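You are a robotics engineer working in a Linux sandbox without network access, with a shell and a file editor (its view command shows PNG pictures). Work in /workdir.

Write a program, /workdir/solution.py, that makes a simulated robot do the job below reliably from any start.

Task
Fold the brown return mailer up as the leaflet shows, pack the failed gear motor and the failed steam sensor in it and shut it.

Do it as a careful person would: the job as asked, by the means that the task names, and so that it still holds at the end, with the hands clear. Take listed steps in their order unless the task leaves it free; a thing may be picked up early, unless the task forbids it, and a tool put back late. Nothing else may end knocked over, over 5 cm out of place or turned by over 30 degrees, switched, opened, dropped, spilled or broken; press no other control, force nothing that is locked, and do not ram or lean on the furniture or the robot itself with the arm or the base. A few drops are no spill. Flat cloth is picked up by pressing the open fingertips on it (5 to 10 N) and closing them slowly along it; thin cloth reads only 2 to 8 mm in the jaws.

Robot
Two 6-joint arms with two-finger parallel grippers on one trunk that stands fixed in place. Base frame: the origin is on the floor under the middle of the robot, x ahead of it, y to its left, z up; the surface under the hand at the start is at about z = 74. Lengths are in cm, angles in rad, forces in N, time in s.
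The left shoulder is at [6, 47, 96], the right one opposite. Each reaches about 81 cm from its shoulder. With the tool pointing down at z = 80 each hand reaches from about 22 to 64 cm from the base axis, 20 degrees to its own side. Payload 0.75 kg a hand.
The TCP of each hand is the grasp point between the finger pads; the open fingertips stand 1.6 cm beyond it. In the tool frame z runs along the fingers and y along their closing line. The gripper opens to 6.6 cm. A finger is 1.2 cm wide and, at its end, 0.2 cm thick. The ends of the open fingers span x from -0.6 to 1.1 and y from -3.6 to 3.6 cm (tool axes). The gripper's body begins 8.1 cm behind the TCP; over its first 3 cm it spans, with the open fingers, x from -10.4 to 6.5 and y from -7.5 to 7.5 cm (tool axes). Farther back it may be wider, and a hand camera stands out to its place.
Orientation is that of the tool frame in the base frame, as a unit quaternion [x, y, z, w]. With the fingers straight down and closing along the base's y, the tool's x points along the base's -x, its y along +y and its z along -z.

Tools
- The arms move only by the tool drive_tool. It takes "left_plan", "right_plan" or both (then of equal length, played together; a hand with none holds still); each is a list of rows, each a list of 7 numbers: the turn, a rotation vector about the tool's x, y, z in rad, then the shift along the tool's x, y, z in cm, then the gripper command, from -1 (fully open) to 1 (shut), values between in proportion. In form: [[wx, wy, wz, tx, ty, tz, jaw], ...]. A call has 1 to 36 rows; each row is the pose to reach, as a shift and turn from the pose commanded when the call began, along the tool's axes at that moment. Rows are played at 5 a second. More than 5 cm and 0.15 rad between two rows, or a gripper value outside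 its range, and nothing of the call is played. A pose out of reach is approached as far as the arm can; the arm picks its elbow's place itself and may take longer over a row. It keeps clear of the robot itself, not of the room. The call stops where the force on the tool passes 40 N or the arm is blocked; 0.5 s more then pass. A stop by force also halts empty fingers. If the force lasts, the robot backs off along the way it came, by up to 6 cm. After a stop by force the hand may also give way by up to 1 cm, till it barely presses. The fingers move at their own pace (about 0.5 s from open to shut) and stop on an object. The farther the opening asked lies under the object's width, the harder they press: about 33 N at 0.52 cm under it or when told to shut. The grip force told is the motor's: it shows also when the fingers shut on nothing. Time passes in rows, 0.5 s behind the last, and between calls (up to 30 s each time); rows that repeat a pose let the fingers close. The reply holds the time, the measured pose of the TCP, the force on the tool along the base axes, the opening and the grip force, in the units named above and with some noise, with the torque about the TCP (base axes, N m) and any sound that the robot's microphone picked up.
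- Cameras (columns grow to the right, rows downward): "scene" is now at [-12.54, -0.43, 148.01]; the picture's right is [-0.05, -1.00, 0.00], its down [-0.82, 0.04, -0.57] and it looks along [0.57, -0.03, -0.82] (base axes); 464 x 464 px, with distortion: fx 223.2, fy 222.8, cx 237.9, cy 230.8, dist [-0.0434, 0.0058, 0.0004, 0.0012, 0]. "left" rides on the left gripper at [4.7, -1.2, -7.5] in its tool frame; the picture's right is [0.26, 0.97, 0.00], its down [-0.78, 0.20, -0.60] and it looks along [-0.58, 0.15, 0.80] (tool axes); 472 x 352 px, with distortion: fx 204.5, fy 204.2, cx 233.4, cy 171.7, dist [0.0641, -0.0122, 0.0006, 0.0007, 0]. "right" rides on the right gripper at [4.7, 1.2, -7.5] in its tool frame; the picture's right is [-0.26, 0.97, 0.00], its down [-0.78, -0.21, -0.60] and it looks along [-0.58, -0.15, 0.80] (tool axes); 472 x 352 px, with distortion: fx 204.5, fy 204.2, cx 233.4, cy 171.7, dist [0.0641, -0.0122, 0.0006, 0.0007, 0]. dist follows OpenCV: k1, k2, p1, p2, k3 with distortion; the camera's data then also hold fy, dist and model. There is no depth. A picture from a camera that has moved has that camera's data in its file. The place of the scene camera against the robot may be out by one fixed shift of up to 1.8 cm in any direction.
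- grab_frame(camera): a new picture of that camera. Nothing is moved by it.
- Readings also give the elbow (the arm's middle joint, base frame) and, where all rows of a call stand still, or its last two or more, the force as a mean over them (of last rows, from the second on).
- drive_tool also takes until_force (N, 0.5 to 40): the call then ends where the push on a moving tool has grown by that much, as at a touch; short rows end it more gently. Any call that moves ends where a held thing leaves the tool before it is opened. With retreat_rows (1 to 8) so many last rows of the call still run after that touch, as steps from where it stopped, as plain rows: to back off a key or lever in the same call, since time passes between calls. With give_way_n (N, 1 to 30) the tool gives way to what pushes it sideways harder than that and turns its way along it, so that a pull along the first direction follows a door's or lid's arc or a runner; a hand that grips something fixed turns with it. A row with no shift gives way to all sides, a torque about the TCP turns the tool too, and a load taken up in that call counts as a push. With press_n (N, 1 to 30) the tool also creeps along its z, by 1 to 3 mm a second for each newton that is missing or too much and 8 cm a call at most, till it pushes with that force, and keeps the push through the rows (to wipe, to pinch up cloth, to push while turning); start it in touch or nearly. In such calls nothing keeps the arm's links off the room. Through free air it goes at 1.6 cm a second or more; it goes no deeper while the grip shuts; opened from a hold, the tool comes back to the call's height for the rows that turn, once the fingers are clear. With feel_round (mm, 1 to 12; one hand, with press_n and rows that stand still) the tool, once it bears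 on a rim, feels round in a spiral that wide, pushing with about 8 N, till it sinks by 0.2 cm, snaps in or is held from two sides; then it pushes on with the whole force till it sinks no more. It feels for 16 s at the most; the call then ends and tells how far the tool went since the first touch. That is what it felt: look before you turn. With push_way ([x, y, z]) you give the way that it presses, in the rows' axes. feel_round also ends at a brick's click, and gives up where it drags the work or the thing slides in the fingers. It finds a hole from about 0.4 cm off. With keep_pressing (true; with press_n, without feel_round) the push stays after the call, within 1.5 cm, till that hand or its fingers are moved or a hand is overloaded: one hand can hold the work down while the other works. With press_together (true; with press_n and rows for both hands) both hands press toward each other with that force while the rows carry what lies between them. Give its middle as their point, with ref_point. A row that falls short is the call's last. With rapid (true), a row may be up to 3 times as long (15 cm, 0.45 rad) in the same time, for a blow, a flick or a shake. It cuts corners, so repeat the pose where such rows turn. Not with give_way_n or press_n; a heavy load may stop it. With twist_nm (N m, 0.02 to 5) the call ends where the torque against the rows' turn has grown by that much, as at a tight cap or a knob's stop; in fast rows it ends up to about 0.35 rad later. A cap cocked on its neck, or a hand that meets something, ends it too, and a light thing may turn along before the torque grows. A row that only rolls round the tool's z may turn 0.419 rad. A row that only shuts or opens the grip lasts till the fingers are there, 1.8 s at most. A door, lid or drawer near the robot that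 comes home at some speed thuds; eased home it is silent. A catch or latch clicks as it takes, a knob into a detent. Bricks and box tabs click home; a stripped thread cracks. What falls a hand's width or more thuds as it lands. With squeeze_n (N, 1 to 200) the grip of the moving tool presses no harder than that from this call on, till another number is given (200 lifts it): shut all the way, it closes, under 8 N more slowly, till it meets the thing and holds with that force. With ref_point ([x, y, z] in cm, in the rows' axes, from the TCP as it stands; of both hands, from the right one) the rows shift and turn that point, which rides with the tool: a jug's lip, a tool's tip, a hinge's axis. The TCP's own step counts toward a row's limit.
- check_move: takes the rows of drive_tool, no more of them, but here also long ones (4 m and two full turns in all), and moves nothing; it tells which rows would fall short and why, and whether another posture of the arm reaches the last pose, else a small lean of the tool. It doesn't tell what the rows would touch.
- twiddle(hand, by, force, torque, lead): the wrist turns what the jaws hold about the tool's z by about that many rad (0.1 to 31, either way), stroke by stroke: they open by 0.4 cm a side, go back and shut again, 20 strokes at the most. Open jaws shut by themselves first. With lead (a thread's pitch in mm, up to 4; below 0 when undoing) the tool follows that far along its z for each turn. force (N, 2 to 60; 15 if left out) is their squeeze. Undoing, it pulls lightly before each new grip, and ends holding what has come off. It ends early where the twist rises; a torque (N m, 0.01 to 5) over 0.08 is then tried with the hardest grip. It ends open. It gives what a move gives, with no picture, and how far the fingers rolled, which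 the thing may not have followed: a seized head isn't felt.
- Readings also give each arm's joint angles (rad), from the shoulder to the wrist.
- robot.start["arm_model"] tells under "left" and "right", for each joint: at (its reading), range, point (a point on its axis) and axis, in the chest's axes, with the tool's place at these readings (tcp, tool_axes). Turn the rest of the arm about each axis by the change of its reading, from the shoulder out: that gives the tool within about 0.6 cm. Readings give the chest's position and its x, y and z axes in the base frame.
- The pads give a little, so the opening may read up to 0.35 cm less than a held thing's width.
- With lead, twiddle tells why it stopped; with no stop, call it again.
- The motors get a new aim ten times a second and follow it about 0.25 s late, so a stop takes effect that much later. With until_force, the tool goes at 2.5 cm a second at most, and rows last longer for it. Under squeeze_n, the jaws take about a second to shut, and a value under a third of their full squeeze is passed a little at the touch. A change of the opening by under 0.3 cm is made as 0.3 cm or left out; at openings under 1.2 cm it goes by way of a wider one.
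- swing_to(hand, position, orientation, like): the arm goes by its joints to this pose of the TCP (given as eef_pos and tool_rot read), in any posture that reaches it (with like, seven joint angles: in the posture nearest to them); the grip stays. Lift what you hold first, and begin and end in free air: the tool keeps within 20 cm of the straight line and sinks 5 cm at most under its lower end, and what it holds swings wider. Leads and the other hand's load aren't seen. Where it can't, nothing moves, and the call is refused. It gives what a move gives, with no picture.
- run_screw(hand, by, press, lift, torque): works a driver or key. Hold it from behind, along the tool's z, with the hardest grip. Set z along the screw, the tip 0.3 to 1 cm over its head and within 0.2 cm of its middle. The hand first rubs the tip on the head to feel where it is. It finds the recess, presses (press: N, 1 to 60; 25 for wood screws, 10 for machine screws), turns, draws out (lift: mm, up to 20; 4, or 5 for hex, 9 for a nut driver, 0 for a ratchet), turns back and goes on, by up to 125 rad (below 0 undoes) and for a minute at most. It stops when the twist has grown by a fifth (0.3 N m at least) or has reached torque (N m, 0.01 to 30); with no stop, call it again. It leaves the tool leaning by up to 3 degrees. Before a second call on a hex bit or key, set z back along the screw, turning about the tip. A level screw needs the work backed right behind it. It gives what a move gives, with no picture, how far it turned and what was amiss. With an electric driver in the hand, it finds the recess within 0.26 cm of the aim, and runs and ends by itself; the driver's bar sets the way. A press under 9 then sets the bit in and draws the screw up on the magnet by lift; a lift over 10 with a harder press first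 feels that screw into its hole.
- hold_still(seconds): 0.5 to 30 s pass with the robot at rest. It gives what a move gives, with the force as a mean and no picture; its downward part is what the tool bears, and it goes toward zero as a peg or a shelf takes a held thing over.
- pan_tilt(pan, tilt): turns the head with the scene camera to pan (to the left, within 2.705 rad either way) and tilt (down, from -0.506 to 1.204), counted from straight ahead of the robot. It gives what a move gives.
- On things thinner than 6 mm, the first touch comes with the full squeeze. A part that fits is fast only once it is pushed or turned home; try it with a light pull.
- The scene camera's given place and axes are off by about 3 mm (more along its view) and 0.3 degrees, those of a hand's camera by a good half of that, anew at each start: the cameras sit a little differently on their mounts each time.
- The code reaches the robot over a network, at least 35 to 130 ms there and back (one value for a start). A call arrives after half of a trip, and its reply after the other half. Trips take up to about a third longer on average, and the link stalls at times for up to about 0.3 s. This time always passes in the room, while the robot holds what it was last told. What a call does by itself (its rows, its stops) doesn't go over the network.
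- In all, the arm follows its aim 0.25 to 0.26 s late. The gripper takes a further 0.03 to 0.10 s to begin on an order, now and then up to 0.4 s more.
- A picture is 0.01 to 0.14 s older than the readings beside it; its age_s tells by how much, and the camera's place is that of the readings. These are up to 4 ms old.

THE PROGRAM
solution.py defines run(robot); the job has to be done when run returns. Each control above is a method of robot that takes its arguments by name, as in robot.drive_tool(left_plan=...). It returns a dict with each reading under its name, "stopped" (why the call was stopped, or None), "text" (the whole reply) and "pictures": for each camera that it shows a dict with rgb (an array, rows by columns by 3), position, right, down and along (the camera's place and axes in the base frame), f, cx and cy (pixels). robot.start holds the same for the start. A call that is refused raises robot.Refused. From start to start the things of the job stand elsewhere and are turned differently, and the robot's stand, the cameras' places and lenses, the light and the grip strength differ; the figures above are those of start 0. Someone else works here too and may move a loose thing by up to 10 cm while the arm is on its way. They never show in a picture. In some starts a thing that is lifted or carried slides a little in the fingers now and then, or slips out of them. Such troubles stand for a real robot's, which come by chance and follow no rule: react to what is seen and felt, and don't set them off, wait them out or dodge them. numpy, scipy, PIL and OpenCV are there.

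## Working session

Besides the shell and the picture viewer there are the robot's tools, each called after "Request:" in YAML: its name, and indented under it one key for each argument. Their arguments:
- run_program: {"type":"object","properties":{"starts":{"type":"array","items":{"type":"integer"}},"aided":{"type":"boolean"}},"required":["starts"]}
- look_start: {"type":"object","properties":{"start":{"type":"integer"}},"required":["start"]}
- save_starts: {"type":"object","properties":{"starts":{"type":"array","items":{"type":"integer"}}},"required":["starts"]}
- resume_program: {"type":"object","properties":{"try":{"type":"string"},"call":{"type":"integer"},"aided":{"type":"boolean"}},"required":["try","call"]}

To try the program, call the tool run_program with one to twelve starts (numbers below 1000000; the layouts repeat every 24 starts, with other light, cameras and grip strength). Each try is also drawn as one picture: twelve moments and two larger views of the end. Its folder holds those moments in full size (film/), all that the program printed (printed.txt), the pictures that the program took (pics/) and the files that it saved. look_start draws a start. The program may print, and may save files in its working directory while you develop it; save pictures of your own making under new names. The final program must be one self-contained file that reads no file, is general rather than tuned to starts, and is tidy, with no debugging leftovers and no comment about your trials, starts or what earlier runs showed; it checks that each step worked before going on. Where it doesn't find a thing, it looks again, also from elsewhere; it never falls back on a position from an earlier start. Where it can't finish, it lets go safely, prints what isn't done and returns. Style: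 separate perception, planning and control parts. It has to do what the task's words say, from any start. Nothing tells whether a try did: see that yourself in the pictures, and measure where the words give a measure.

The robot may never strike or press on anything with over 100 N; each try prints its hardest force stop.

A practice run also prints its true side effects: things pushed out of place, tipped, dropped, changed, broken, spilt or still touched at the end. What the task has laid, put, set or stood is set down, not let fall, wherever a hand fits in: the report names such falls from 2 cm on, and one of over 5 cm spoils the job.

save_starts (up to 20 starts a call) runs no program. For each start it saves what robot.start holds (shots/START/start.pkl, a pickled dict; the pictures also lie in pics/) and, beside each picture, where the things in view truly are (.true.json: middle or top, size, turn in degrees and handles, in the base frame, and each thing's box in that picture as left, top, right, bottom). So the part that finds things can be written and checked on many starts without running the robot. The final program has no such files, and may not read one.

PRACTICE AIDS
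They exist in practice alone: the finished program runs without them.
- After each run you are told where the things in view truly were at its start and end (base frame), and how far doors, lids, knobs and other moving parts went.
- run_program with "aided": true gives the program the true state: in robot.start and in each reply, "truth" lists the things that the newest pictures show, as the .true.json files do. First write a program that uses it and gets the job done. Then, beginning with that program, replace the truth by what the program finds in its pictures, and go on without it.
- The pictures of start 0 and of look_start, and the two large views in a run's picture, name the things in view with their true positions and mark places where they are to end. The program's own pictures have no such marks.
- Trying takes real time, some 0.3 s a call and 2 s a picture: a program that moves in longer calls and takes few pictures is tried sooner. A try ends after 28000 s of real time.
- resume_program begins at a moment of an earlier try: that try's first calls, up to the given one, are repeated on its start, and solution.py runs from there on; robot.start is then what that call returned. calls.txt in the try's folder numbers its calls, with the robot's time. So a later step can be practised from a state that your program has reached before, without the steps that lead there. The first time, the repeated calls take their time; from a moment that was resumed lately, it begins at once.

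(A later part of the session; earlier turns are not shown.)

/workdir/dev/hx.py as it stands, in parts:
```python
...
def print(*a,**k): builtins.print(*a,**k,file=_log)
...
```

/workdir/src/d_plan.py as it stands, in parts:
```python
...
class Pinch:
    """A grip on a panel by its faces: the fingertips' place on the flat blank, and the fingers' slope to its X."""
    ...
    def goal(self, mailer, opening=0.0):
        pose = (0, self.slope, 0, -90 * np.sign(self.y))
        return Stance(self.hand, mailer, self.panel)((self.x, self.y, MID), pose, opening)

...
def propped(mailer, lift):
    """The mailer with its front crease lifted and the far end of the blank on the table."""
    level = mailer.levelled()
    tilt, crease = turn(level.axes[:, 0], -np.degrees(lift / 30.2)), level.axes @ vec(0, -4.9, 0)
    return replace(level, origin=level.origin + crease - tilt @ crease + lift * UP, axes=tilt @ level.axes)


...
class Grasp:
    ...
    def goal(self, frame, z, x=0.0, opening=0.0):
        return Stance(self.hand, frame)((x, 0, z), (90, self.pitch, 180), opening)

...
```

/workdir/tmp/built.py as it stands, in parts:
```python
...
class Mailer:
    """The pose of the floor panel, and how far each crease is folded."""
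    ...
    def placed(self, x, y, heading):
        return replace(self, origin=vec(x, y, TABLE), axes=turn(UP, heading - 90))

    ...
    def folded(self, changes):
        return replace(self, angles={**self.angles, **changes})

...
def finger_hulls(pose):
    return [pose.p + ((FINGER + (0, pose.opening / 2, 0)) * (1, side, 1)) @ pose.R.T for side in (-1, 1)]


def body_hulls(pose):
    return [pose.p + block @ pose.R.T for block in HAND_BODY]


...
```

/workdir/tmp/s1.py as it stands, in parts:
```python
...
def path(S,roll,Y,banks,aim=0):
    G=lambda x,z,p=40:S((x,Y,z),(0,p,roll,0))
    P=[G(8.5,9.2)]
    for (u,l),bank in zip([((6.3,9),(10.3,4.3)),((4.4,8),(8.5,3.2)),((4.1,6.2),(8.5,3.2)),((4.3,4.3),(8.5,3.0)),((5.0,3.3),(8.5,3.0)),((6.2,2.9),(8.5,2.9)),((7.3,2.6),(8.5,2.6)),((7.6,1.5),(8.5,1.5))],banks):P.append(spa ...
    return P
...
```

```bash
cd /workdir && cat dev/stub dev/ed.py dev/lg dev/tr dev/xs; cat dev/pre 2>/dev/null | head -30; ls dev/lib.py; cat solution.py; sed -n 1,200p dev/hx.py | head -150
```

```text
#!/bin/bash
cat > /workdir/solution.py <<X
import sys; sys.path.insert(0,'/workdir/dev')
import h2
def run(robot): h2.run(robot,$1)
X
import os;os.chdir('/workdir')
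A,B,C,P,E,J=['src/'+f for f in('a_base.py','b_model.py','c_see.py','d_plan.py','e_ctl.py','f_job.py')]
def sub(f,a,b,n=1):
    s=open(f).read();assert s.count(a)>=1,(f,a);assert n==0 or s.count(a)==n,(f,a,s.count(a));open(f,'w').write(s.replace(a,b))
def cut(f,a,b,new):
    s=open(f).read();assert s.count(a)==1,(a,s.count(a));i=s.index(a);j=s.index(b,i) if b else len(s);open(f,'w').write(s[:i]+new+s[j:])
#!/bin/bash
# lg RUN [grep pattern]
for d in $(ls -d /workdir/runs/$1 /workdir/runs/$1_start* 2>/dev/null); do echo "--- $d"; grep -E "${2:-.}" $d/log.txt | cut -c1-${W:-220}; done
#!/bin/bash
# tr RUN [lines before]: the lines before each trouble
for d in $(ls -d /workdir/runs/$1 /workdir/runs/$1_start* 2>/dev/null); do if grep -q "## Could\|## Trace" $d/log.txt; then echo "--- $d"; grep -v "withdraw:[0-9]*<recover\|park:[0-9]*<withdraw" $d/log.txt | grep -B${2:-6} -m${M:-9} "## Could\|## Trace" | sed 's/<[a-z_]*:[0-9]*//' | cut -c1-${W:-200}; fi; done
#!/bin/bash
# xs RUN STEP THEN
cat > /workdir/solution.py <<Y
import sys; sys.path.insert(0,'/workdir/dev')
import h2,x
def run(robot): h2.run(robot,resume=('$1',$2),stop=$2,then=$3)
Y
grep "=== $2 " /workdir/runs/$1/log.txt
#!/bin/bash
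# pre RUN CALL : dry run from there
cd /workdir; d=$(ls -d runs/$1_*|head -1); s=${d##*start}
W=${W-1} python dev/dry.py $s $(grep "^$2 " $d/calls.txt | cut -d' ' -f2) $2 2>&1 | grep -v '^\[' | grep -v '^snap'
dev/lib.py
import sys; sys.path.insert(0,'/workdir/dev')
import h2
def run(robot): h2.run(robot,attempts=3)
"""dev harness"""
import sys,os,pickle,glob,copy,builtins,traceback
from ctl import *
import lib
from lib import SH,hand_pts,HAND_BODY0
np.set_printoptions(precision=2,suppress=True,linewidth=200)
_log=open('log.txt','a',buffering=1) if 'runs' in os.getcwd() else None
def print(*a,**k): builtins.print(*a,**k,file=_log)
DRY=False;WATCH=os.environ.get('W');DN=-UP;L,R_=LEFT,RIGHT;LO=(0,0,-1)
CAL={23:([-0.49,-0.26,0.02,1.84,0.11,-1.76],[1.12,0.14,-0.24,-1.98,-0.79,-1.09]),1:([-0.7,-0.71,0.7,3.23,-1.63,-0.77],[2.19,0.47,-0.5,-6.13,-0.12,-0.72]),2:([0.1,-0.3,0.16,1.01,-0.7,2.62],[-0.01,-0.01,0.36,1.49,-1.8,-1.11])}
def key(r): return (round(r['time'],2),tuple(r['left_eef_pos']),tuple(r['right_eef_pos']))
def find_snap(start,k):
    best=None
    for f in sorted(glob.glob(f'/workdir/tmp/snaps/{start}_*.pkl'),key=os.path.getmtime):
        t=float(f.split('_')[-1][:-4])
        if abs(t-k[0])>1.5: continue
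        for kk,v in pickle.load(open(f,'rb')).items():
            d=abs(kk[0]-k[0])*0.3+np.linalg.norm(np.r_[kk[1],kk[2]]-np.r_[k[1],k[2]])
            if best is None or d<=best[0]: best=(d,v,kk)
    print('snap',k,best[2],best[1][1])
    return best[1]
class Dev(Hands):
    def __init__(s,robot,start=23):
        s.robot=robot;s.last=robot.start;s.snaps={};s.th={};s.n=0;s.depth=0;s.shots=[];s.mem={}
        f=f'/workdir/tmp/snaps/{start}_{robot.start["time"]:.2f}.pkl';s.start=start
        if robot.start['time']>0:
            s.arms,s.n,s.th,s.mem=find_snap(start,key(robot.start))
            for a in s.arms.values(): a.read(robot.start)
        else:
            super().__init__(robot)
            if start in CAL:
                for h,o in zip((LEFT,RIGHT),CAL[start]): s[h].offset=np.radians(o);s[h].rebase()
        s.note(robot.start)
    def snap(s):
        if DRY or s.depth: return
        f=f'/workdir/tmp/snaps/{s.start}_{s.last["time"]:.2f}.pkl';d=pickle.load(open(f,'rb')) if os.path.exists(f) else {}
        d[key(s.last)]=(s.arms,getattr(s,'nlast',s.n),s.th,s.mem);pickle.dump(d,open(f,'wb'))
    def note(s,r):
        s.fresh={}
        for t in r.get('truth') or []: s.fresh[t['name']]=s.th[t['name']]=t
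    def call(s,tool,**k):
        r=super().call(tool,**k);s.n+=1;s.note(r)
        if 'left_eef_pos' in r and tool!='grab_frame':s.last=r;s.nlast=s.n
        ex=[l for l in r['text'].split('\n') if l and not l.startswith(('time','left_','right_','chest','head pan','left joints','right joints','taken','stops so far'))]
        if ex:print('  !!',s.n,ex)
        return r
    def _wrap(name):
        def f(s,*a,**k):
            s.snap()
            if DRY and WATCH and not s.depth and name in('move','reach'):s.watch(a[0])
            s.depth+=1
            try:r=getattr(Hands,name)(s,*a,**k)
            finally:s.depth-=1
            s.snap();return r
        return f
    move,reach,press,wait,swing=map(_wrap,('move','reach','press','wait','swing'))
    def angles(s):
        o={}
        for k in SH:
            n='brown return mailer '+k
            if n in s.th: o[k.replace('wall ','').replace(' wall','').replace('lid wing','wing').replace('tuck ','')]=s.th[n]['now']
        return {**o,**s.mem.get('assume',{})}
    def watch(s,paths,lim=0.3):
        import clr
        A=s.angles()
        for h,p in paths.items():
            S=s.st(h);cur=s[h].goal;worst={}
            for i,g in enumerate([p] if isinstance(p,Goal) else p):
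                n=int(np.linalg.norm(g.p-cur.p)/1.5)+1
                for k in range(1,n+1):
                    x=between(cur,g,k/n)
                    for d,nm in clr.gap(x,S,A,('floor',))[:5]+[(clr.hh(x,s[OTHER[h]].goal)-2.5,'HAND'),(clr.plat(x)-1.5,'PLAT'),(clr.low(x)-0.5,'TABLE')]:
                        if d<worst.get(nm,(lim,))[0]:worst[nm]=(d,i+k/n)
                cur=g
            if worst:builtins.print(f'   watch {s.n+1} {h}:',' '.join(f'{nm}:{d:.1f}@{u:.1f}' for nm,(d,u) in worst.items()))
    def pic(s,*cs):
        for c in cs or ('scene',):
            r=s.call('grab_frame',camera=c);s.snap()
    def box(s):
        m=s.th['brown return mailer'];return vec(*m['centre'][:2],74),turn(UP,m['yaw'])
    def st(s,h,side=None): return Stance(h,*s.box(),side)
    def ang(s,k):
        n='brown return mailer '+{v:a for a,v in SH.items()}[k]
        return s.th[n]['now'] if n in s.th else np.nan
    def show(s,tag='',hands=(),keys=None,finger=None):
        m=s.th['brown return mailer'];o=f"[{s.n}] {tag} {m['centre']} {m['yaw']} t{m['tilt']} "
        o+=' '.join(f"{v}={s.th['brown return mailer '+k]['now']:.0f}"+('' if 'brown return mailer '+k in s.fresh else '?') for k,v in SH.items() if 'brown return mailer '+k in s.th and (v in keys.split() if keys else abs(s.th['brown return mailer '+k]['now'])>1))
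        for h in ([hands] if isinstance(hands,str) else hands):
            S=s.st(h);o+=f" | {h[0]} tip{S.tip(s[h],finger)} F{(S.mirror*(S.axes.T@s[h].force)).round(0)} w{s[h].width} g{s.last[h+'_grip_force']:.0f}"
        print(o)
```

```bash
cd /workdir && dev/lg 086_start24 | tail -60
```

```text
[342] 466s move close_on:42<take:53 | l [4.4 5. 11.3] e[0.1 -0. -0. ] F[-1 0 1] w0.17 | box[35.5, 0.8, 74.2] -1 t0 B=90 L=0
[343] 467s reach carry:67<hold_by_wing:435 | l [4.4 4.9 11.3] e[0.1 0.1 0. ] F[-1 4 -3] w0.17 | box[35.6, 0.8, 74.2] -1 t0 motor[35.8, 2.8, 75.3] -77 t0
[344] 468s move bear:71<carry:68 | l [4.4 4.8 11.3] e[0.1 0. 0. ] F[-3 5 5] w0.17 | box[35.6, 0.8, 74.1] -1 t0 motor[35.8, 2.8, 75.2] -77 t0
[346] LOOK sweep:256<hold_by_wing:436 r 0.1s ag[0.99] d[-0.07  0.04  0.07] -0.2  
[348] 472s reach sweep:257<hold_by_wing:436 | r [10.6 9.9 11.2] e[-0. -0. -0.2] F[-1 1 1] w6.58 |
[349] 477s move sweep:258<hold_by_wing:436 | r [4.9 4.8 11.3] e[0.4 0.4 0.1] F[11 -9 6] w0.49 | box[35.6, 0.8, 74.2] -1 t0 rw=172 motor[35.9, 2.8, 75.3] -77 t0 sensor[35.8, -2.3, 75.2] 0 t0
[350] 478s move hold_by_wing:439<fold_wings:444 | r [5. 4.8 11.3] e[0.4 0.4 0. ] F[8 -5 15] w0.49 |
[351] 479s move release:84<hold_by_wing:440 | l [4.5 4.9 11.3] e[0.2 0. 0. ] F[-1 1 -2] w0.17 |
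[352] 480s move withdraw:94<release:85 | l [4.4 4.8 11.3] e[-0.1 -0. 0.1] F[-1 1 -1] w2.97 | motor[35.9, 2.9, 75.3] -77 t0
[353] 482s move withdraw:98<release:85 | l [16.8 4.9 14.3] e[-0.3 0.1 -0.1] F[-2 6 -6] w2.97 |
[354] 484s reach park:35<withdraw:101 | l [18.1 -0.2 17.9] e[0.2 -0.1 -0.1] F[-1 1 -5] w6.58 | box[35.7, 0.9, 74.2] -1 t0 sensor[35.8, -2.2, 75.2] 0 t0
[356] LOOK sweep:256<fold_wings:445 l 0.1s ag[0.97] d[-0.07  0.1  -0.05] 0.3 lbe=80/89 lt=79/83 
[357] 487s reach sweep:257<fold_wings:445 | l [10.6 9.8 11.2] e[-0.2 -0.1 -0. ] F[2 -6 3] w6.58 |
[358] 493s move sweep:258<fold_wings:445 | l [5.1 4.8 11.3] e[0.5 0.6 0.1] F[7 -6 5] w0.53 | box[35.9, 1.1, 74.2] -3 t0 lw=172 li=97 motor[36.1, 3.1, 75.3] -78 t0 sensor[35.9, -2.1, 75.2] -2 t0
[359] 495s wait fold_wings:446 |
[360] 498s move fold_wings:447 | l [11.1 1.8 13. ] e[-0.2 -0. -0.2] F[-2 6 -5] w5.81 | box[35.8, 1.2, 74.2] -2 t0 lw=98 motor[36.0, 3.2, 75.2] -77 t0 sensor[35.9, -2.0, 75.2] -1 t0
[361] 500s reach park:35<fold_wings:449 | l [17.9 -0.6 18.1] e[0.1 0. 0.1] F[0 1 -6] w6.51 |
=== 15 shut the lid (resume call 361) t=500
[363] LOOK fold_flap:455<shut_lid:506 l 0.1s ag[0.98] d[ 0.03  0.13 -0.03] 0.2  
[365] 504s reach fold_flap:458<shut_lid:506 | l [0.1 9.8 19.2] e[-0. -0. 0.1] F[-9 12 1] w6.51 | box[35.9, 1.2, 74.2] -2 t0
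[366] 508s move fold_flap:465<shut_lid:506 | l [0.4 3.6 14.1] e[0.4 0.1 0.4] F[3 -5 12] w4.51 | r [5. 4.5 11.2] e[0.1 0.5 -0. ] F[-1 4 12] w0.45 | box[36.1, 1.3, 74.2] -3 t0 L=4 T=116 motor[36.2, 3.3, 75.3] -78 t0 sensor
[367] 510s move fold_flap:466<shut_lid:506 | l [0.5 3.1 14.3] e[0.6 0.9 1. ] F[7 -4 2] w3.15 | r [5. 4.5 11.2] e[0.1 0.5 -0. ] F[2 -2 8] w0.45 | box[36.6, 1.5, 74.1] -7 t0 T=114 motor[36.8, 3.5, 75.2] -81 t0 sensor[36.4,
[368] 511s move release:80<fold_flap:467 | r [5. 4.5 11.2] e[0.1 0.5 -0. ] F[4 0 2] w0.45 |
  !! 369 release:81<fold_flap:467 ['stopped in row 3 (left hand): the held thing left the tool; the commanded pose is now the measured one']
[369] 512s move release:81<fold_flap:467 | r [5.7 2.5 10.9] e[0. 0. 0.] F[2 -2 2] w5.49 | rw=104
## Could not shut the lid: stopped in row 3 (left hand): the held thing left the tool; the commanded pose is now the measured one.
[370] 513s move withdraw:94<recover:518 | l [0.5 3.1 14.3] e[0. 0. 0.] F[1 -1 2] w4.09 | T=109
[371] 516s move withdraw:98<recover:518 | l [17.2 3. 21.7] e[0.1 -0. -0.3] F[-3 8 -1] w4.09 | L=1 T=65
[372] 517s reach park:35<withdraw:101 | l [17.6 -2.5 18.3] e[-0. -0.1 0.3] F[-2 6 0] w6.58 |
[373] 518s move withdraw:94<recover:518 | r [5.7 2.4 10.9] e[0. -0.1 -0. ] F[1 -2 1] w6.51 |
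[374] 520s move withdraw:98<recover:518 | r [17. 3.4 13.7] e[0. -0. -0.1] F[-2 4 -5] w6.51 |
[375] 522s reach park:35<withdraw:101 | r [18.3 0.8 18. ] e[0.1 -0.1 -0. ] F[-1 0 -4] w6.51 |
[378] LOOK sweep:256<hold_by_wing:436 lr 0.5s ag[0.76, 0.76, 0.76] d[ 0.01 -0.03  0.07] 0.7 T=0/65 rfe=84/89 rbe=84/89 rw=173/104 
[379] 526s reach sweep:257<hold_by_wing:436 | r [10.3 9.9 11.4] e[-0.1 -0.1 -0.1] F[3 -4 3] w6.51 |
[380] 531s move sweep:258<hold_by_wing:436 | r [4.9 4.8 11.2] e[0.1 0.4 -0.1] F[5 -5 7] w0.53 | box[36.7, 1.9, 74.2] -7 t0 rw=172 motor[36.9, 3.8, 75.2] -80 t0 sensor[36.6, -1.3, 75.2] -4 t0
[381] 532s move hold_by_wing:439<fold_flap:454 | r [4.9 4.7 11.1] e[0.1 0.3 -0.2] F[4 -1 13] w0.45 | box[36.8, 1.9, 74.2] -7 t0 motor[36.9, 3.8, 75.3] -80 t0
[383] LOOK fold_flap:455<shut_lid:506 l 0.1s ag[0.88] d[-0.07 -0.09 -0.04] 0.6 T=0/65 rfe=85/89 rbe=85/89  motor[36.9, 3.8, 75.2] -80 t0
[383] 532s reach fold_flap:458<shut_lid:506 | l [17.3 -2.7 18.4] e[-0. 0. 0.] F[-2 3 -1] w6.58 |
## Could not shut the lid: the left hand cannot reach [48.2  1.3 96.5].
[384] 534s move withdraw:94<recover:518 | l [17.3 -2.6 18.3] e[-0.1 0.1 -0. ] F[-2 5 -2] w6.58 |
[385] 535s move withdraw:98<recover:518 | l [21.2 -3.3 26.7] e[0.1 -0.3 0.3] F[-2 1 -4] w6.58 |
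[386] 536s reach park:35<withdraw:101 | l [18.1 -0.2 18. ] e[0.2 0. 0. ] F[2 -5 0] w6.58 | motor[36.9, 3.9, 75.3] -80 t0 sensor[36.6, -1.2, 75.2] -5 t0
[387] 537s move release:80<recover:519 | r [4.9 4.7 11.1] e[0. 0.4 -0.2] F[2 0 2] w0.45 | box[36.8, 2.0, 74.2] -7 t0 motor[37.0, 3.9, 75.2] -81 t0
[388] 539s move release:81<recover:519 | r [11.5 2.2 13.1] e[-0.1 0.1 -0.2] F[-3 5 -5] w5.84 | box[36.9, 2.0, 74.1] -7 t0 rw=104
[389] 542s reach park:35<release:82 | r [18.4 -0. 18.1] e[0.2 -0. 0.1] F[0 1 -4] w6.44 |
[392] LOOK sweep:256<hold_by_wing:436 lr 0.4s ag[0.75, 0.76, 0.75] d[-0.08 -0.02  0.08] 0.3 T=0/65 rfe=84/89 rbe=84/89 rw=173/104 
[394] 546s reach sweep:257<hold_by_wing:436 | r [10.5 10. 11.2] e[-0.1 -0. -0.2] F[0 2 1] w6.44 |
[395] 551s move sweep:258<hold_by_wing:436 | r [5.1 4.8 11.4] e[0.1 0.4 0.1] F[6 -5 4] w0.45 | box[37.1, 2.5, 74.2] -7 t0 rw=172 motor[37.3, 4.3, 75.3] -80 t0 sensor[37.0, -0.8, 75.2] -4 t0
[396] 552s move hold_by_wing:439<fold_flap:454 | r [5.1 4.8 11.3] e[0.2 0.4 0.1] F[4 -3 15] w0.45 |
[398] LOOK fold_flap:455<shut_lid:506 l 0.1s ag[0.88] d[-0.01 -0.05 -0.02] -0.3 T=0/65 rfe=85/89 rbe=85/89 
[398] 552s reach fold_flap:458<shut_lid:506 | l [17.3 -0.1 18.1] e[-0. 0. 0.] F[0 -2 0] w6.58 |
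## Could not shut the lid: the left hand cannot reach [48.4  1.8 96.5].
[399] 554s move withdraw:94<recover:518 | l [17.3 -0.1 18.1] e[-0. 0. 0.] F[1 -2 0] w6.58 |
[400] 555s move withdraw:98<recover:518 | l [21. -0.3 26.1] e[-0.1 -0.1 -0.1] F[-1 1 -3] w6.58 | motor[37.4, 4.3, 75.3] -80 t0
[401] 556s reach park:35<withdraw:101 | l [18. 0.1 18. ] e[0. -0.1 0. ] F[-1 1 3] w6.58 |
[402] 558s move release:80<recover:519 | r [5. 4.8 11.3] e[0.1 0.4 0.1] F[4 -2 5] w0.45 | box[37.2, 2.5, 74.1] -8 t0 motor[37.4, 4.4, 75.2] -80 t0 sensor[37.1, -0.8, 75.2] -5 t0
[403] 560s move release:81<recover:519 | r [11.6 2.3 13.2] e[0.1 0.2 -0.1] F[-3 4 -5] w5.92 | box[37.2, 2.5, 74.1] -7 t0 rw=104 sensor[37.1, -0.7, 75.2] -4 t0
[404] 562s reach park:35<release:82 | r [18.2 -0.3 18. ] e[0.1 -0.1 0. ] F[0 0 -4] w6.61 |
## Not done from shut the lid
END box[37.2, 2.5, 74.1] -7 t0 F=90 B=90 T=65 lfe=89 lbe=89 lw=98 lo=90 lt=83 li=96 rfe=89 rbe=89 rw=104 ro=90 rt=81 ri=98 motor[37.4, 4.4, 75.2] -80 t0 sensor[37.1, -0.7, 75.2] -4 t0
```

```bash
cd /workdir && cat dev/h2.py; cat dev/drypatch.py | head -120; cat dev/dall
```

```text
"""dev harness round the real program: logs against truth, saves looks and snapshots"""
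import sys,os,pickle,copy,builtins,traceback,time
sys.path.insert(0,'/workdir/src')
from f_job import *
import f_job,c_see,e_ctl
np.set_printoptions(precision=2,suppress=True,linewidth=250)
_log=open('log.txt','a',buffering=1) if '/runs/' in os.getcwd() else None
def log(*a): builtins.print(*a,file=_log)
def both(*a): builtins.print(*a);log('##',*a)
f_job.print=both
NAMES={'front':'front wall','back':'back wall','lid':'lid','flap':'tuck flap'};AB={'front':'F','back':'B','lid':'L','flap':'T'}
for h in SIDE:
    for k,v,a in(('front ear','front ear','fe'),('back ear','back ear','be'),('wing','lid wing','w'),('outer','outer wall','o'),('top','wall top','t'),('inner','inner wall','i')):NAMES[f'{h} {k}']=f'{h} {v}';AB[f'{h} {k}']=h[0]+a
MN='brown return mailer'
class G: th={};fresh={};n=0;depth=0;last=None;job=None;views=[];shown={};off=vec(0,0,0)
def where(skip=0):
    f=sys._getframe();o=[]
    while f:
        if f.f_code.co_filename.endswith('f_job.py') and f.f_code.co_name not in('work','attempt','run','press','<lambda>','look','sighting'):o.append(f'{f.f_code.co_name}:{f.f_lineno}')
        f=f.f_back
    return '<'.join(o[:2])
def tangles(): return {k:G.th[f'{MN} {v}']['now'] for k,v in NAMES.items() if f'{MN} {v}' in G.th}
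def tbox():
    m=G.th.get(MN);return m and table_frame(vec(*m['centre'])+G.off,m['yaw']+90)
def state():
    m=G.th.get(MN)
    if not m:return ''
    o='';b=f"box{m['centre']} {m['yaw']+90:.0f} t{m['tilt']}"
    if b!=G.shown.get('box'):o+=b;G.shown['box']=b
    for k,a in tangles().items():
        if abs(a-G.shown.get(k,0))>=2:o+=f' {AB[k]}={a:.0f}';G.shown[k]=a
    for p in PARTS:
        t=G.th.get('failed '+p.name)
        if t:
            b=f" {p.name.split()[1]}{t['centre']} {t['yaw']:.0f} t{t['tilt']}"
            if b!=G.shown.get(p.name):o+=b;G.shown[p.name]=b
    return o
class Proxy:
    def __init__(s,r):s.r=r;s.Refused=r.Refused;s.start=r.start;s.note(r.start)
    def note(s,r):
        G.fresh={}
        for t in r.get('truth') or []:G.fresh[t['name']]=G.th[t['name']]=t
        if 'left_force' in r:G.last=r
    def __getattr__(s,tool):
        def f(**k):
            G.n+=1;r=getattr(s.r,tool)(**k);s.note(r)
            ex=[l for l in r['text'].split('\n') if l and not l.startswith(('time','left_','right_','chest','head pan','left joints','right joints','taken','stops so far'))]
            if ex:log('  !!',G.n,where(),ex)
            if tool=='drive_tool' and Hands.ROWS_PER_CALL<36:
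                B=tbox();o=f'     .{G.n}'
                for h in SIDE:
                    if h+'_plan' in k:A=G.job.hands[h];A.read(r);S=Stance(h,B);o+=f' {h[0]} {S.tip(A).round(1)} F{(S.mirror*(S.axes.T@r[h+"_force"])).round().astype(int)} w{A.width}'
                log('    ',' '.join((o+' | '+state()).split()).replace('[ ','['))
            return r
        return f
def wrap(name):
    orig=getattr(Hands,name)
    def f(s,*a,**k):
        G.depth+=1
        try:return orig(s,*a,**k)
        finally:
            G.depth-=1
            if not G.depth:
                hs=list(a[0]) if name in('move','reach') else [a[0]] if name!='wait' else []
                o=f'[{G.n}] {G.last["time"]:.0f}s {name} {where()}';B=tbox() or G.job.mailer.levelled()
                for h in hs:
                    S=Stance(h,B);A=s[h];F=S.mirror*(S.axes.T@G.last[h+'_force'])
                    o+=f' | {h[0]} {S.tip(A).round(1)} e{(S.mirror*(S.axes.T@(A.pose().p-A.goal.p))).round(1)} F{F.round().astype(int)} w{A.width}'
                log(' '.join((o+' | '+state()).split()).replace('[ ','['))
    setattr(Hands,name,f)
for n in('move','reach','press','swing','wait'):wrap(n)
_vi=View.__init__
def vi(s,camera,picture,arms,errors):
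    _vi(s,camera,picture,arms,errors);s.raw=(G.n,camera,picture,copy.deepcopy(arms),copy.deepcopy(errors));G.views.append(s.raw)
View.__init__=vi
def dump(kind,**k):
    pickle.dump(dict(views=G.views,th=copy.deepcopy(G.th),off=G.off,at=where(),**k),open(f'{kind}_{G.n:03d}.pkl','wb'));G.views=[]
def versus(m):
    B=tbox()
    if not B:return f'{m.origin} {m.heading:.0f} '+' '.join(f'{AB[k]}={a:.0f}' for k,a in m.angles.items() if abs(a)>3)
    T=tangles();return f'd{(m.origin-B.origin-(0,0,G.th[MN]["centre"][2]-74.15)).round(2)} {wrapped(m.heading-B.heading):.1f} '+' '.join(f'{AB[k]}={m.angles[k]:.0f}/{a:.0f}' for k,a in T.items() if abs(m.angles[k]-a)>3.5)
AG=[];_fit=c_see.fit
def fit2(*a,**k):r=_fit(*a,**k);AG.append(round(float(r[1]),2));return r
c_see.fit=fit2
_look=Eyes.look
def look(s,cameras,*a,**k):
    G.views=[];AG.clear();inp=dict(mailer=s.mailer,usual=dict(s.usual),errors=copy.deepcopy(s.errors),cameras=cameras,a=a,k=k);t=time.process_time();ok=False
    try:r=_look(s,cameras,*a,**k);ok=True;return r
    finally:log(f'[{G.n}] LOOK {where()} {"".join(c[0] for c in cameras)} {time.process_time()-t:.1f}s ag{AG} '+(versus(s.mailer) if ok else 'FAILED'),state());dump('look',out=s.mailer,**inp)
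Eyes.look=look
_cal=Eyes.calibrate
def cal(s,views):
    AG.clear();m=s.mailer;G.views=[v.raw for v in views];dump('cal',mailer=m);_cal(s,views)
    if MN in G.th:G.off=(s.mailer.origin-G.th[MN]['centre'])*(1,1,0)
    log('CAL',AG,'off',G.off,versus(s.mailer),'scene',s.errors['scene'][:3],*[np.degrees(s.errors[h][:6]) for h in SIDE])
Eyes.calibrate=cal
_fp=c_see.find_part
def fp(view,part,near,reach):
    r=_fp(view,part,near,reach);t=G.th.get('failed '+part.name)
    log(f'[{G.n}] PART {part.name} {view.camera}',r and (f"d{(r[0]-t['centre']-G.off)[:2]} {wrapped(r[1]-t['yaw'],180):.0f}" if t else r));G.views=[view.raw];dump('part',part=part,near=near,reach=reach);return r
f_job.find_part=fp
_lb=c_see.lies_in_box
def lb(view,mailer,part):
    r=_lb(view,mailer,part);log(f'[{G.n}] INBOX',r);G.views=[view.raw];dump('inbox',part=part,mailer=mailer);return r
f_job.lies_in_box=lb
def snapshot(job,i):
    r,sc=job.hands.robot,job.eyes.scene;job.hands.robot=job.eyes.scene=None
    pickle.dump((job,i,G.n,G.th,G.off),open(f'snap_{i:02d}.pkl','wb'));job.hands.robot,job.eyes.scene=r,sc
def split_in(names,n):
    o=Hands.move
    def f(s,*a,**k):
        Hands.ROWS_PER_CALL=n if where().split(':')[0] in names else 36
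        try:return o(s,*a,**k)
        finally:Hands.ROWS_PER_CALL=36
    Hands.move=f
def run(robot,resume=None,stop=None,attempts=None,then=None,split=None):
    if split:split_in(*split)
    P=Proxy(robot);first=0
    if attempts:f_job.ATTEMPTS=attempts
    if resume:
        import glob;d,i=resume;job,first,G.n,G.th,G.off=pickle.load(open(glob.glob(f'/workdir/runs/{d}*/snap_{i:02d}.pkl')[0],'rb'));job.hands.robot=P;G.job=job
        for k,v in Job(Proxy0()).__dict__.items():job.__dict__.setdefault(k,v)
        if job.pinch==WING_PINCH:job.pinch=WING_PINCH
        job.hands.wait(0.5)
    else:job=G.job=Job(P)
    try:
        for i,(name,step) in list(enumerate(job.steps()))[first:stop]:
            snapshot(job,i);log(f'=== {i} {name} (resume call {G.n}) t={G.last["time"]:.0f}')
            if not job.attempt(name,step):both('Not done from',name);break
        else:
            snapshot(job,stop or 99);both(f'ALL DONE (resume call {G.n}) t={G.last["time"]:.0f}')
        if then:then(job)
        job.eyes.view('scene');G.shown={};log('END',state())
    except Exception:both(traceback.format_exc())
class Proxy0:
    start=pickle.load(open('/workdir/shots/0/start.pkl','rb'))
def logged(name):
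    o=getattr(f_job,name)
    def f(*a,**k):
        t=time.process_time();r=o(*a,**k);log(f'PLAN {name} {time.process_time()-t:.1f}s',[x if not isinstance(x,(Mailer,Grasp)) else round(x.heading) if isinstance(x,Mailer) else x.pitch for x in r]);return r
    setattr(f_job,name,f)
for n in('plan_edge_clamp','plan_scoop','plan_grasp'):logged(n)
_sight=Eyes.sight
def sight(s,hand,*a,**k):
    G.views=[];AG.clear();inp=dict(mailer=s.mailer,usual=dict(s.usual),errors=copy.deepcopy(s.errors));r=None
    try:r=_sight(s,hand,*a,**k);return r
    finally:log(f'[{G.n}] SIGHT {where()} {hand[0]} ag{AG} '+(versus(r)+f' tilt{np.degrees(r.axes[:2,2]).round(1)}' if r else 'FAILED'),state());dump('sight',out=r,**inp)
Eyes.sight=sight
from geo2 import *
import f_job,c_see
def patch(R):
    m=R.th['brown return mailer'];E=c_see.Eyes
    def find_blank(s):s.mailer=s.mailer.placed(*m['centre'][:2],m['yaw']+90);R.pics+=1
    def look(s,cameras,unknown=(),aloft=False):
        f=sys._getframe(2);fn=f.f_code.co_name;R.pics+=1+len(cameras);a={}
        keys={k for u in unknown for k in u};k=(R.step,fn);R.cnt[k]=R.cnt.get(k,0)+1
        if fn=='fold_front_wall' and R.cnt[k]==2:a={'front':15}
        if fn=='raise_side_wall' or fn=='roll_side_wall' and R.cnt[k]==2:a=unknown[-1]
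        if fn=='lid_angle':a={'lid':90}
        if fn=='fold_flap' and R.cnt[k]==2:a={'flap':118}
        s.mailer=(s.mailer if aloft else s.mailer.levelled()).folded(s.usual).folded(a);return s.mailer
    def view(s,c):R.pics+=1
    E.sight=lambda s,h:s.mailer.levelled().folded(s.usual)
    R.cnt={};E.find_blank,E.look,E.view,E.calibrate=find_blank,look,view,lambda s,v:None
    def find_part(view,part,near,reach):
        T=R.th['failed '+part.name];R.parts.pop(part,None);return vec(*T['centre']),T['yaw']
    f_job.find_part=find_part;f_job.Bench.require_card=lambda *a:None;f_job.Job.require_load=lambda *a:None;f_job.lies_in_box=lambda *a:True
    if not hasattr(f_job.Job,'sd'):f_job.Job.sd=f_job.Job.set_down
    def sd(s,goal,c):
        p=s.load.part;s.sd(goal,c);R.th['failed '+p.name]['centre']=list(goal.tip)
        if abs(goal.p[1])>20:R.parts[p]=goal.tip
    f_job.Job.set_down=sd
#!/bin/bash
cd /workdir; export S=${S-1} C=${C-0}
python dev/dry2.py 0,1,2,3,4,5,6,7,8,9,10,11 "$@" > tmp/d0.txt 2>&1 &  python dev/dry2.py 12,13,14,15,16,17,18,19,20,21,22,23 "$@" > tmp/d1.txt 2>&1; wait; cat tmp/d0.txt tmp/d1.txt
```

```bash
cd /workdir && W=260 dev/tr 086_start27 14; W=260 dev/tr 086_start30 14; W=260 dev/tr 086_start31 8
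```

```text
--- /workdir/runs/086_start27
[26] PART gear motor scene d[0.05 0.19] 50
=== 2 move the steam sensor out of the way (resume call 26) t=21
[27] PART steam sensor scene None
[28] 25s move locate:350 | r [34.1 29.2 16. ] e[-0.1 0.1 0. ] F[3 -4 -1] w6.59 |
[29] PART steam sensor right d[ 0.43 -0.22] 3
[30] 29s reach park:35 | r [18.3 0.4 17.7] e[0.3 0.2 -0.3] F[6 0 0] w6.59 |
PLAN plan_grasp 0.5s [90, -177, 125]
[31] 31s swing pick:361 | r [19.2 19.7 13.9] e[0. 0. 0.] F[6 -3 0] w6.59 |
[32] 31s reach pick:364 | r [18.7 20.1 11.3] e[-0.1 0.1 -0.2] F[0 1 2] w6.59 |
[33] PART steam sensor right d[ 0.08 -0.21] -0
[34] 33s reach pick:364 | r [17.6 21.6 4.5] e[-0. -0. 0.] F[6 -3 2] w6.59 |
[35] PART steam sensor right d[-0.01 -0.06] -1
[37] 35s reach pick:372 | r [17.8 21.7 0.4] e[0.2 -0. -0.2] F[1 0 -1] w6.59 | sensor[52.3, -28.7, 74.9] -4 t0
[38] 36s move pick:373 | r [17.7 21.7 0.4] e[0.1 -0. -0.2] F[-4 2 -1] w0.0 |
## Could not move the steam sensor out of the way: the steam sensor is not in the jaws.
--
[98] LOOK fold_front_wall:201 r 0.1s ag[0.98] d[-0.13 -0.08 -0.01] 0.3  
[99] 118s move overfold:176 | l [2.6 -2.5 2.3] e[0.3 -0.5 -0. ] F[4 -3 16] w0.22 | box[34.7, 2.8, 74.1] 19 t0 F=141 lfe=-5 rfe=-5
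[100] 133s wait overfold:178 | F=144 lfe=-17 rfe=-17
[101] 137s move overfold:179 | l [2.4 -5.3 3.8] e[0.1 -0. -0.1] F[-8 0 0] w0.18 | box[34.7, 2.9, 74.2] 20 t0 F=85 lfe=-6 rfe=-6
=== 4 fold the back wall up (resume call 101) t=137
[102] 137s move fold_back_wall:217 | l [2.3 -5.3 4.3] e[0.4 -0.3 -0.6] F[-3 1 -5] w0.18 | box[34.3, 3.2, 74.5] 20 t1
[103] 140s move fold_back_wall:219 | l [2.5 -5. 5.1] e[0. -0.4 -0.2] F[3 -6 1] w0.18 | r [18.6 -0.2 18.6] e[0.4 -0.1 0.6] F[-5 3 0] w6.55 | box[34.7, -3.2, 75.1] -24 t5 F=81
[105] 142s reach fold_back_wall:220 | l [2.2 -5.1 8.7] e[-0. 0.1 0. ] F[-4 7 -3] w0.18 | box[35.1, -3.3, 77.7] -26 t10 F=74
[107] LOOK fold_back_wall:224 r 0.1s ag[0.95] d[-0.09 -0.09 -0.03] 0.5 lfe=0/-6 rfe=-2/-6 
[108] 145s swing fold_back_wall:227 | r [16.5 8.2 8.9] e[0. 0. 0.] F[3 -4 2] w6.55 | box[35.1, -3.4, 77.8] -26 t10
[109] 146s reach fold_back_wall:228 | r [14.3 10.3 5.5] e[0. 0.2 -0.3] F[4 -2 3] w6.55 |
[111] LOOK fold_back_wall:229 r 0.1s ag[0.9] d[ 0.12 -0.19 -0.54] 0.7 lfe=0/-6 rfe=-2/-6 
  !! 112 fold_back_wall:231 ['stopped in row 8 (right hand): the force on the tool passed its limit at 40 N (the readings are from after the stop); the commanded pose is now the measured one']
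[112] 149s reach fold_back_wall:231 | r [9.8 10.1 2. ] e[0. 0. 0.] F[-4 2 -1] w5.0 | box[35.1, -3.3, 77.8] -26 t10
## Could not fold the back wall up: stopped in row 8 (right hand): the force on the tool passed its limit at 40 N (the readings are from after the stop); the commanded pose is now the measured one.
--- /workdir/runs/086_start30
[253] 353s reach take:51 | r [12. 4.9 10.7] e[-0.1 -0.1 0. ] F[2 -5 3] w3.47 |
[254] 355s reach take:52 | r [5.6 5. 7. ] e[-0. 0.1 0.1] F[4 -5 3] w3.47 |
[255] 356s move close_on:42 | r [5.7 5.1 7. ] e[-0. 0.2 0.1] F[4 -5 2] w0.2 | box[35.9, 0.8, 74.2] -2 t0
[257] 358s reach carry:67 | r [5.8 5.6 6.9] e[0.1 0.2 0.1] F[5 -5 5] w0.2 | box[35.8, 0.8, 74.6] -2 t5
[258] 358s move bear:71 | r [5.8 5.7 6.9] e[0. 0.3 0.1] F[1 -2 17] w0.2 | box[35.9, 0.8, 74.7] -2 t6 L=2
[260] LOOK roll_side_wall:317 l 0.1s ag[0.98, 0.98] d[-0.04 -0.03 -0.19] -0.5 rt=79/83 
[261] 362s move raise_side_wall:273 | l [23.1 -0.8 12.3] e[0.2 0. 0.3] F[0 1 4] w0.0 | box[35.9, 0.8, 74.7] -2 t7
[262] 364s move raise_side_wall:274 | l [24.2 -0.5 6.4] e[0.1 0.1 0.4] F[0 1 3] w0.0 | r [5. 4.9 9.5] e[0.3 -0.3 -0.8] F[-2 3 -5] w0.41 | box[36.0, -0.3, 75.8] -1 t6 L=-2
[264] 365s reach raise_side_wall:275 | l [22.7 -0.4 1.5] e[-0.1 0.1 0.1] F[1 -2 4] w0.0 | r [5. 5.5 10.3] e[0. -0.1 -0. ] F[-3 7 -5] w0.2 | box[35.6, 0.0, 77.0] -2 t6
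[265] 367s move raise_side_wall:277 | l [20.7 -0.3 1.2] e[0.5 0.3 -0.1] F[5 -3 2] w0.0 | box[36.0, -0.4, 76.9] -1 t6
[266] 370s move raise_side_wall:278 | l [18.4 -0.7 2.5] e[-0.1 -0.1 -0.1] F[-2 5 -5] w0.0 | r [5.6 5.5 7.5] e[-0.1 0.4 0.7] F[4 -3 5] w0.2 | box[36.0, 0.6, 74.7] -1 t4 lo=2
[267] 370s move bear:71 | r [5.6 5.5 7.1] e[-0. 0.3 0.3] F[2 -3 15] w0.2 | box[36.0, 0.7, 74.4] -2 t3
[268] 374s move raise_side_wall:280 | l [8.7 -1. 9.1] e[0.1 0. -0.1] F[4 -4 3] w0.0 | box[36.0, 0.7, 74.5] -2 t4
[269] LOOK raise_side_wall:283  0.1s ag[0.99, 0.98] d[ 0.31  0.05 -0.29] 0.8 F=78/88 rfe=83/89 rt=79/83 
## Could not roll the left side wall in: the left side wall did not come up.
--- /workdir/runs/086_start31
=== 1 move the gear motor out of the way (resume call 25) t=22
[26] PART gear motor scene d[0.21 0.12] -27
PLAN plan_grasp 0.9s [90, 55, 55]
[27] 26s swing pick:361 | l [28.8 -13.5 13.5] e[-0. 0. 0.] F[1 8 0] w6.6 |
[29] 27s reach pick:364 | l [29.1 -13.1 11.5] e[0.1 0.1 -0. ] F[0 -1 2] w6.6 |
[30] PART gear motor left d[-0.07 -0.22] 45
[31] 29s reach pick:364 | l [26.2 -13.5 4.5] e[0.2 -0.1 0. ] F[0 1 1] w6.6 | motor[33.5, 28.0, 74.9] -145 t0
[32] PART gear motor left None
## Could not move the gear motor out of the way: the gear motor is no longer where it was.
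```

```bash
cd /workdir && W=230 dev/lg 086 'fold_back_wall:(220|224|228|229|231|233|238)|close_on:42<fold_back' | sed 's/fold_back_wall//'
```

```text
--- /workdir/runs/086_start24
[105] 144s reach :220 | l [2. -5.3 8.6] e[-0.1 -0.1 -0.2] F[-2 3 -3] w0.17 | box[34.1, -3.0, 78.0] -26 t10 F=72
[107] LOOK :224 r 0.1s ag[0.95] d[-0.18 -0.03 -0.21] 0.4 lfe=0/-6 rfe=-2/-6 box[34.2, -3.0, 78.0] -26 t10
[109] 148s reach :228 | r [14.3 10.2 6.3] e[0.1 0.1 -0.2] F[3 -3 4] w6.54 | box[34.2, -3.1, 78.2] -26 t11
[111] LOOK :229 r 0.1s ag[0.9] d[-0.18 -0.06 -0.1 ] 0.3 lfe=0/-6 rfe=-1/-6 
[113] 152s reach :231 | r [8.5 8.2 2.9] e[-0.1 0. -0.1] F[1 1 -2] w4.97 | box[34.3, -3.1, 78.3] -25 t11 rbe=3
[114] 153s move close_on:42<:233 | r [8.5 8. 2.9] e[-0.2 -0.1 -0.1] F[0 1 0] w0.17 | box[34.4, -3.1, 78.2] -25 t13 F=69 L=4 rbe=42
[115] 156s move :238 | r [8.5 7.1 3. ] e[-0.1 0. 0.1] F[-4 2 -4] w0.21 | l [2. -5.6 4.4] e[0. 0.2 0.2] F[0 1 1] w0.17 | box[34.3, -3.1, 74.6] -26 t0 F=79 B=41 L=1 rbe=31
--- /workdir/runs/086_start25
[105] 146s reach :220 | l [2.3 -5.4 8.8] e[-0. 0.1 0.1] F[-5 9 -3] w0.23 | box[34.9, -2.6, 78.2] -25 t11 F=71
[107] LOOK :224 r 0.1s ag[0.95] d[-0.13  0.03 -0.06] -0.3 lfe=0/-6 rfe=-2/-6 box[34.9, -2.5, 78.2] -25 t11
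[110] 151s reach :228 | r [14.3 10. 6.6] e[-0.1 0.1 0. ] F[-1 -1 -5] w6.6 | box[34.9, -2.5, 78.3] -25 t11
[112] LOOK :229 r 0.1s ag[0.9] d[-0.13 -0.06 -0.26] -0.3 lfe=0/-6 rfe=-1/-6 box[34.9, -2.4, 78.3] -25 t11
[114] 155s reach :231 | r [8.5 8.2 2.8] e[-0. -0. -0.1] F[2 -2 2] w4.98 | box[35.0, -2.4, 78.3] -25 t11 rbe=2
[115] 156s move close_on:42<:233 | r [8.7 8.1 2.9] e[-0.2 -0. -0. ] F[3 -3 2] w0.2 | box[35.1, -2.2, 78.1] -24 t14 F=68 B=3 L=4 rbe=43
[116] 159s move :238 | r [8.9 7. 3.3] e[-0.2 0.2 0.4] F[-3 3 -2] w0.26 | l [2.1 -5.7 4.3] e[0. 0.1 0.1] F[-1 1 2] w0.23 | box[35.2, -2.1, 74.8] -24 t4 F=83 B=36 L=0 rbe=33
--- /workdir/runs/086_start27
[105] 142s reach :220 | l [2.2 -5.1 8.7] e[-0. 0.1 0. ] F[-4 7 -3] w0.18 | box[35.1, -3.3, 77.7] -26 t10 F=74
[107] LOOK :224 r 0.1s ag[0.95] d[-0.09 -0.09 -0.03] 0.5 lfe=0/-6 rfe=-2/-6 
[109] 146s reach :228 | r [14.3 10.3 5.5] e[0. 0.2 -0.3] F[4 -2 3] w6.55 |
[111] LOOK :229 r 0.1s ag[0.9] d[ 0.12 -0.19 -0.54] 0.7 lfe=0/-6 rfe=-2/-6 
  !! 112 :231 ['stopped in row 8 (right hand): the force on the tool passed its limit at 40 N (the readings are from after the stop); the commanded pose is now the measured one']
[112] 149s reach :231 | r [9.8 10.1 2. ] e[0. 0. 0.] F[-4 2 -1] w5.0 | box[35.1, -3.3, 77.8] -26 t10
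[134] 171s reach :220 | l [2.8 -5.2 9.4] e[-0.1 0.1 0.1] F[-5 8 -3] w0.22 | box[35.0, -3.7, 78.4] -26 t10 F=73
[136] LOOK :224 r 0.1s ag[0.94] d[-0.12 -0.1   0.  ] 0.5 lfe=0/-6 rfe=-2/-6 
[138] 175s reach :228 | r [14.4 10.5 6.9] e[0.1 0.2 -0.2] F[4 -3 2] w6.59 |
[140] LOOK :229 r 0.1s ag[0.9] d[ 0.06 -0.29 -0.46] 0.5 lfe=0/-6 rfe=-2/-6 
[141] 178s reach :231 | r [8.5 8.7 3. ] e[0. -0. -0.1] F[4 -2 3] w5.03 |
[142] 179s move close_on:42<:233 | r [8.7 8.6 3. ] e[-0.1 0. -0.1] F[4 -3 3] w0.18 | box[35.0, -3.6, 78.3] -25 t13 F=70 B=2 L=3 rbe=43
[143] 182s move :238 | r [8.7 7.5 3. ] e[-0. 0.2 0.1] F[-4 3 -2] w0.18 | l [2.6 -5.5 5.3] e[-0.2 0.1 0.4] F[-1 2 0] w0.22 | box[35.1, -3.7, 74.9] -25 t3 F=77 B=44 L=1 rbe=33
--- /workdir/runs/086_start28
[98] 136s reach :220 | l [2.3 -5.3 8.3] e[0.1 -0.2 -0.2] F[-2 3 -4] w0.18 | box[34.6, -3.1, 78.0] -27 t10 F=73
[100] LOOK :224 r 0.1s ag[0.91] d[-0.29  0.15 -0.41] -0.0 lfe=0/-7 rfe=-2/-7 box[34.7, -3.3, 78.2] -26 t11
[102] 140s reach :228 | r [14.2 10.1 6.1] e[0.2 0.1 -0.3] F[3 -2 3] w6.6 | box[34.7, -3.4, 78.3] -27 t11
[104] LOOK :229 r 0.1s ag[0.86] d[-0.21 -0.03 -0.32] 0.7 lfe=0/-7 rfe=-0/-7 
[105] 143s reach :231 | r [8.7 8.4 2.8] e[0.1 0.2 -0.1] F[4 -2 3] w5.01 | box[34.8, -3.3, 78.4] -26 t11 rbe=2
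[106] 144s move close_on:42<:233 | r [8.6 8.3 2.8] e[-0.1 0.1 -0. ] F[4 -3 5] w0.18 | box[34.9, -3.2, 78.2] -26 t14 F=69 B=3 L=4 rbe=43
[107] 147s move :238 | r [8.9 7.1 2.9] e[0. -0.1 0. ] F[-4 2 -3] w0.2 | l [2.4 -5.6 4.1] e[0. 0. 0.1] F[0 2 1] w0.18 | box[34.7, -3.1, 74.6] -26 t1 F=79 B=42 L=1 rbe=31
--- /workdir/runs/086_start30
[103] 141s reach :220 | r [2.4 -5.3 8.5] e[0.1 -0. -0.1] F[-4 8 -4] w0.2 | box[34.7, 3.3, 78.1] 26 t11 F=72
[105] LOOK :224 l 0.1s ag[0.88] d[-0.13 -0.   -0.2 ] 0.1 rfe=0/-4 
[107] 146s reach :228 | l [14.4 10.1 6.1] e[0.1 0. -0.2] F[4 -3 3] w6.57 |
[109] LOOK :229 l 0.1s ag[0.8] d[ 0.01 -0.04 -0.37] 0.3 rfe=0/-4 
[111] 149s reach :231 | l [8.3 8.4 2.6] e[-0.1 0. -0.2] F[-1 1 -2] w5.0 |
[112] 150s move close_on:42<:233 | l [8.4 8.3 2.6] e[-0.1 -0.1 -0.2] F[0 1 0] w0.2 | box[34.7, 3.2, 78.0] 26 t14 F=69 B=3 L=4 lbe=43
[113] 153s move :238 | l [8.5 7.4 3. ] e[-0.1 0.1 0.1] F[-2 3 -3] w0.22 | r [2.3 -5.6 4.1] e[0. 0. 0.] F[0 1 1] w0.2 | box[34.7, 3.1, 74.6] 26 t1 F=79 B=42 L=1 lbe=32
--- /workdir/runs/086_start31
[118] 152s reach :220 | l [2.7 -5.3 8.5] e[-0. -0. 0.1] F[0 0 -5] w0.2 | box[34.6, -2.7, 78.3] -26 t11 F=72
[120] LOOK :224 r 0.1s ag[0.87] d[-0.17  0.01 -0.18] 0.1 lfe=0/-7 rfe=-2/-7 box[34.7, -2.8, 78.4] -26 t11
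[122] 157s reach :228 | r [14.4 10.2 6.5] e[0.1 0.2 -0.2] F[4 -4 2] w6.6 | box[34.7, -2.9, 78.6] -26 t11
[124] LOOK :229 r 0.1s ag[0.87] d[-0.   -0.1  -0.29] -0.1 lfe=0/-7 rfe=-0/-7 
[125] 159s reach :231 | r [8.6 8.5 3.1] e[0.1 0.1 -0. ] F[5 -3 3] w5.02 | box[34.8, -2.9, 78.6] -26 t11
[126] 160s move close_on:42<:233 | r [8.7 8.3 3. ] e[-0.1 0. -0.1] F[5 -4 4] w0.2 | box[34.9, -2.8, 78.4] -25 t15 F=68 B=3 L=4 rbe=43
[127] 163s move :238 | r [8.5 7.2 3.1] e[-0.1 0.2 0.2] F[-4 4 -2] w0.23 | l [2.7 -5.6 4.1] e[-0.2 -0. 0.2] F[-1 0 2] w0.2 | box[34.8, -3.0, 74.9] -25 t0 F=80 B=39 L=1 rbe=32
--- /workdir/runs/086_start35
[105] 149s reach :220 | l [2.1 -5.1 8.3] e[-0. -0.2 -0.1] F[-1 1 -6] w0.17 | box[34.1, -3.4, 78.1] -27 t11 F=73
[107] LOOK :224 r 0.1s ag[0.87] d[-0.07 -0.07 -0.11] 0.6 lfe=0/-4 rfe=-0/-4 
[110] 155s reach :228 | r [14.3 10.2 6.4] e[0.1 0.1 -0. ] F[-4 4 -5] w6.61 | box[34.2, -3.5, 78.3] -27 t11
[112] LOOK :229 r 0.1s ag[0.86] d[-0.08 -0.13 -0.27] 0.6 lfe=0/-4 
[113] 157s reach :231 | r [8.7 8.3 2.9] e[0. 0.1 0. ] F[4 -3 4] w5.04 | box[34.4, -3.5, 78.4] -26 t11
[114] 158s move close_on:42<:233 | r [8.8 8.1 2.8] e[-0.2 0.1 0. ] F[5 -3 4] w0.21 | box[34.5, -3.3, 78.1] -25 t15 F=69 B=4 L=3 rbe=42
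[115] 161s move :238 | r [8.9 7. 3.2] e[-0.2 -0.1 0.3] F[-4 1 -4] w0.24 | l [2.1 -5.4 4.2] e[0.1 0.1 0.3] F[1 1 1] w0.21 | box[34.4, -3.1, 74.9] -26 t1 F=79 B=41 L=0 rbe=31
--- /workdir/runs/086_start37
[92] 138s reach :220 | r [2.4 -5.2 8.3] e[0.1 -0.2 -0.2] F[0 2 -5] w0.17 | box[34.7, 2.5, 77.9] 26 t10 F=73
[94] LOOK :224 l 0.1s ag[0.91] d[-0.1  -0.01 -0.17] -0.1 lfe=-1/-4 rfe=0/-4 box[34.7, 2.6, 78.0] 26 t10
[96] 143s reach :228 | l [14.3 10.2 6.1] e[0.1 0.2 -0.3] F[3 -3 2] w6.56 |
[98] LOOK :229 l 0.1s ag[0.84] d[ 0.04  0.06 -0.25] 0.0 lfe=-0/-4 rfe=0/-4 
[99] 146s reach :231 | l [8.6 8.5 2.7] e[0.1 0.1 -0.1] F[4 -2 3] w5.07 | box[34.7, 2.7, 78.2] 25 t11
[100] 147s move close_on:42<:233 | l [8.7 8.4 2.6] e[-0.1 0.1 -0.1] F[4 -3 4] w0.17 | box[34.9, 2.5, 77.9] 25 t15 F=69 B=3 L=5 lbe=43
[101] 150s move :238 | l [9. 7.3 2.9] e[0.1 0.1 0.1] F[-4 3 -4] w0.2 | r [2.4 -5.4 4.2] e[0.1 -0. 0.2] F[-1 1 1] w0.17 | box[34.8, 2.4, 74.5] 25 t2 F=78 B=43 L=0 lbe=32
```

```bash
cd /workdir && cat > tmp/a.py <<'E'
import sys; sys.path.insert(0,'src')
from f_job import *
m=Mailer(vec(0,0,0),np.eye(3)).placed(35,-3,-26)
ear=Pinch(RIGHT,"right back ear",8.5,8.5,28)
for lift in (4.0,4.3,4.8,5.3):
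    s=propped(m,lift).folded({ear.panel:44})
    g=ear.goal(s,5.0)
    print(lift,s.origin[2],g.tip[2]-74,[round(h[:,2].min()-74,2) for h in finger_hulls(g)+body_hulls(g)])
E
python tmp/a.py
```

```text
4.0 77.35288931064765 2.7233235732682743 [np.float64(0.5), np.float64(4.24), np.float64(1.19), np.float64(7.75), np.float64(2.63), np.float64(5.83)]
4.3 77.60467287113032 2.890789618724682 [np.float64(0.66), np.float64(4.4), np.float64(1.3), np.float64(7.91), np.float64(2.65), np.float64(5.91)]
4.8 78.0244669612353 3.170215168015389 [np.float64(0.94), np.float64(4.67), np.float64(1.47), np.float64(8.17), np.float64(2.68), np.float64(6.05)]
5.3 78.44447362845418 3.450087448700529 [np.float64(1.22), np.float64(4.94), np.float64(1.65), np.float64(8.42), np.float64(2.71), np.float64(6.19)]
```

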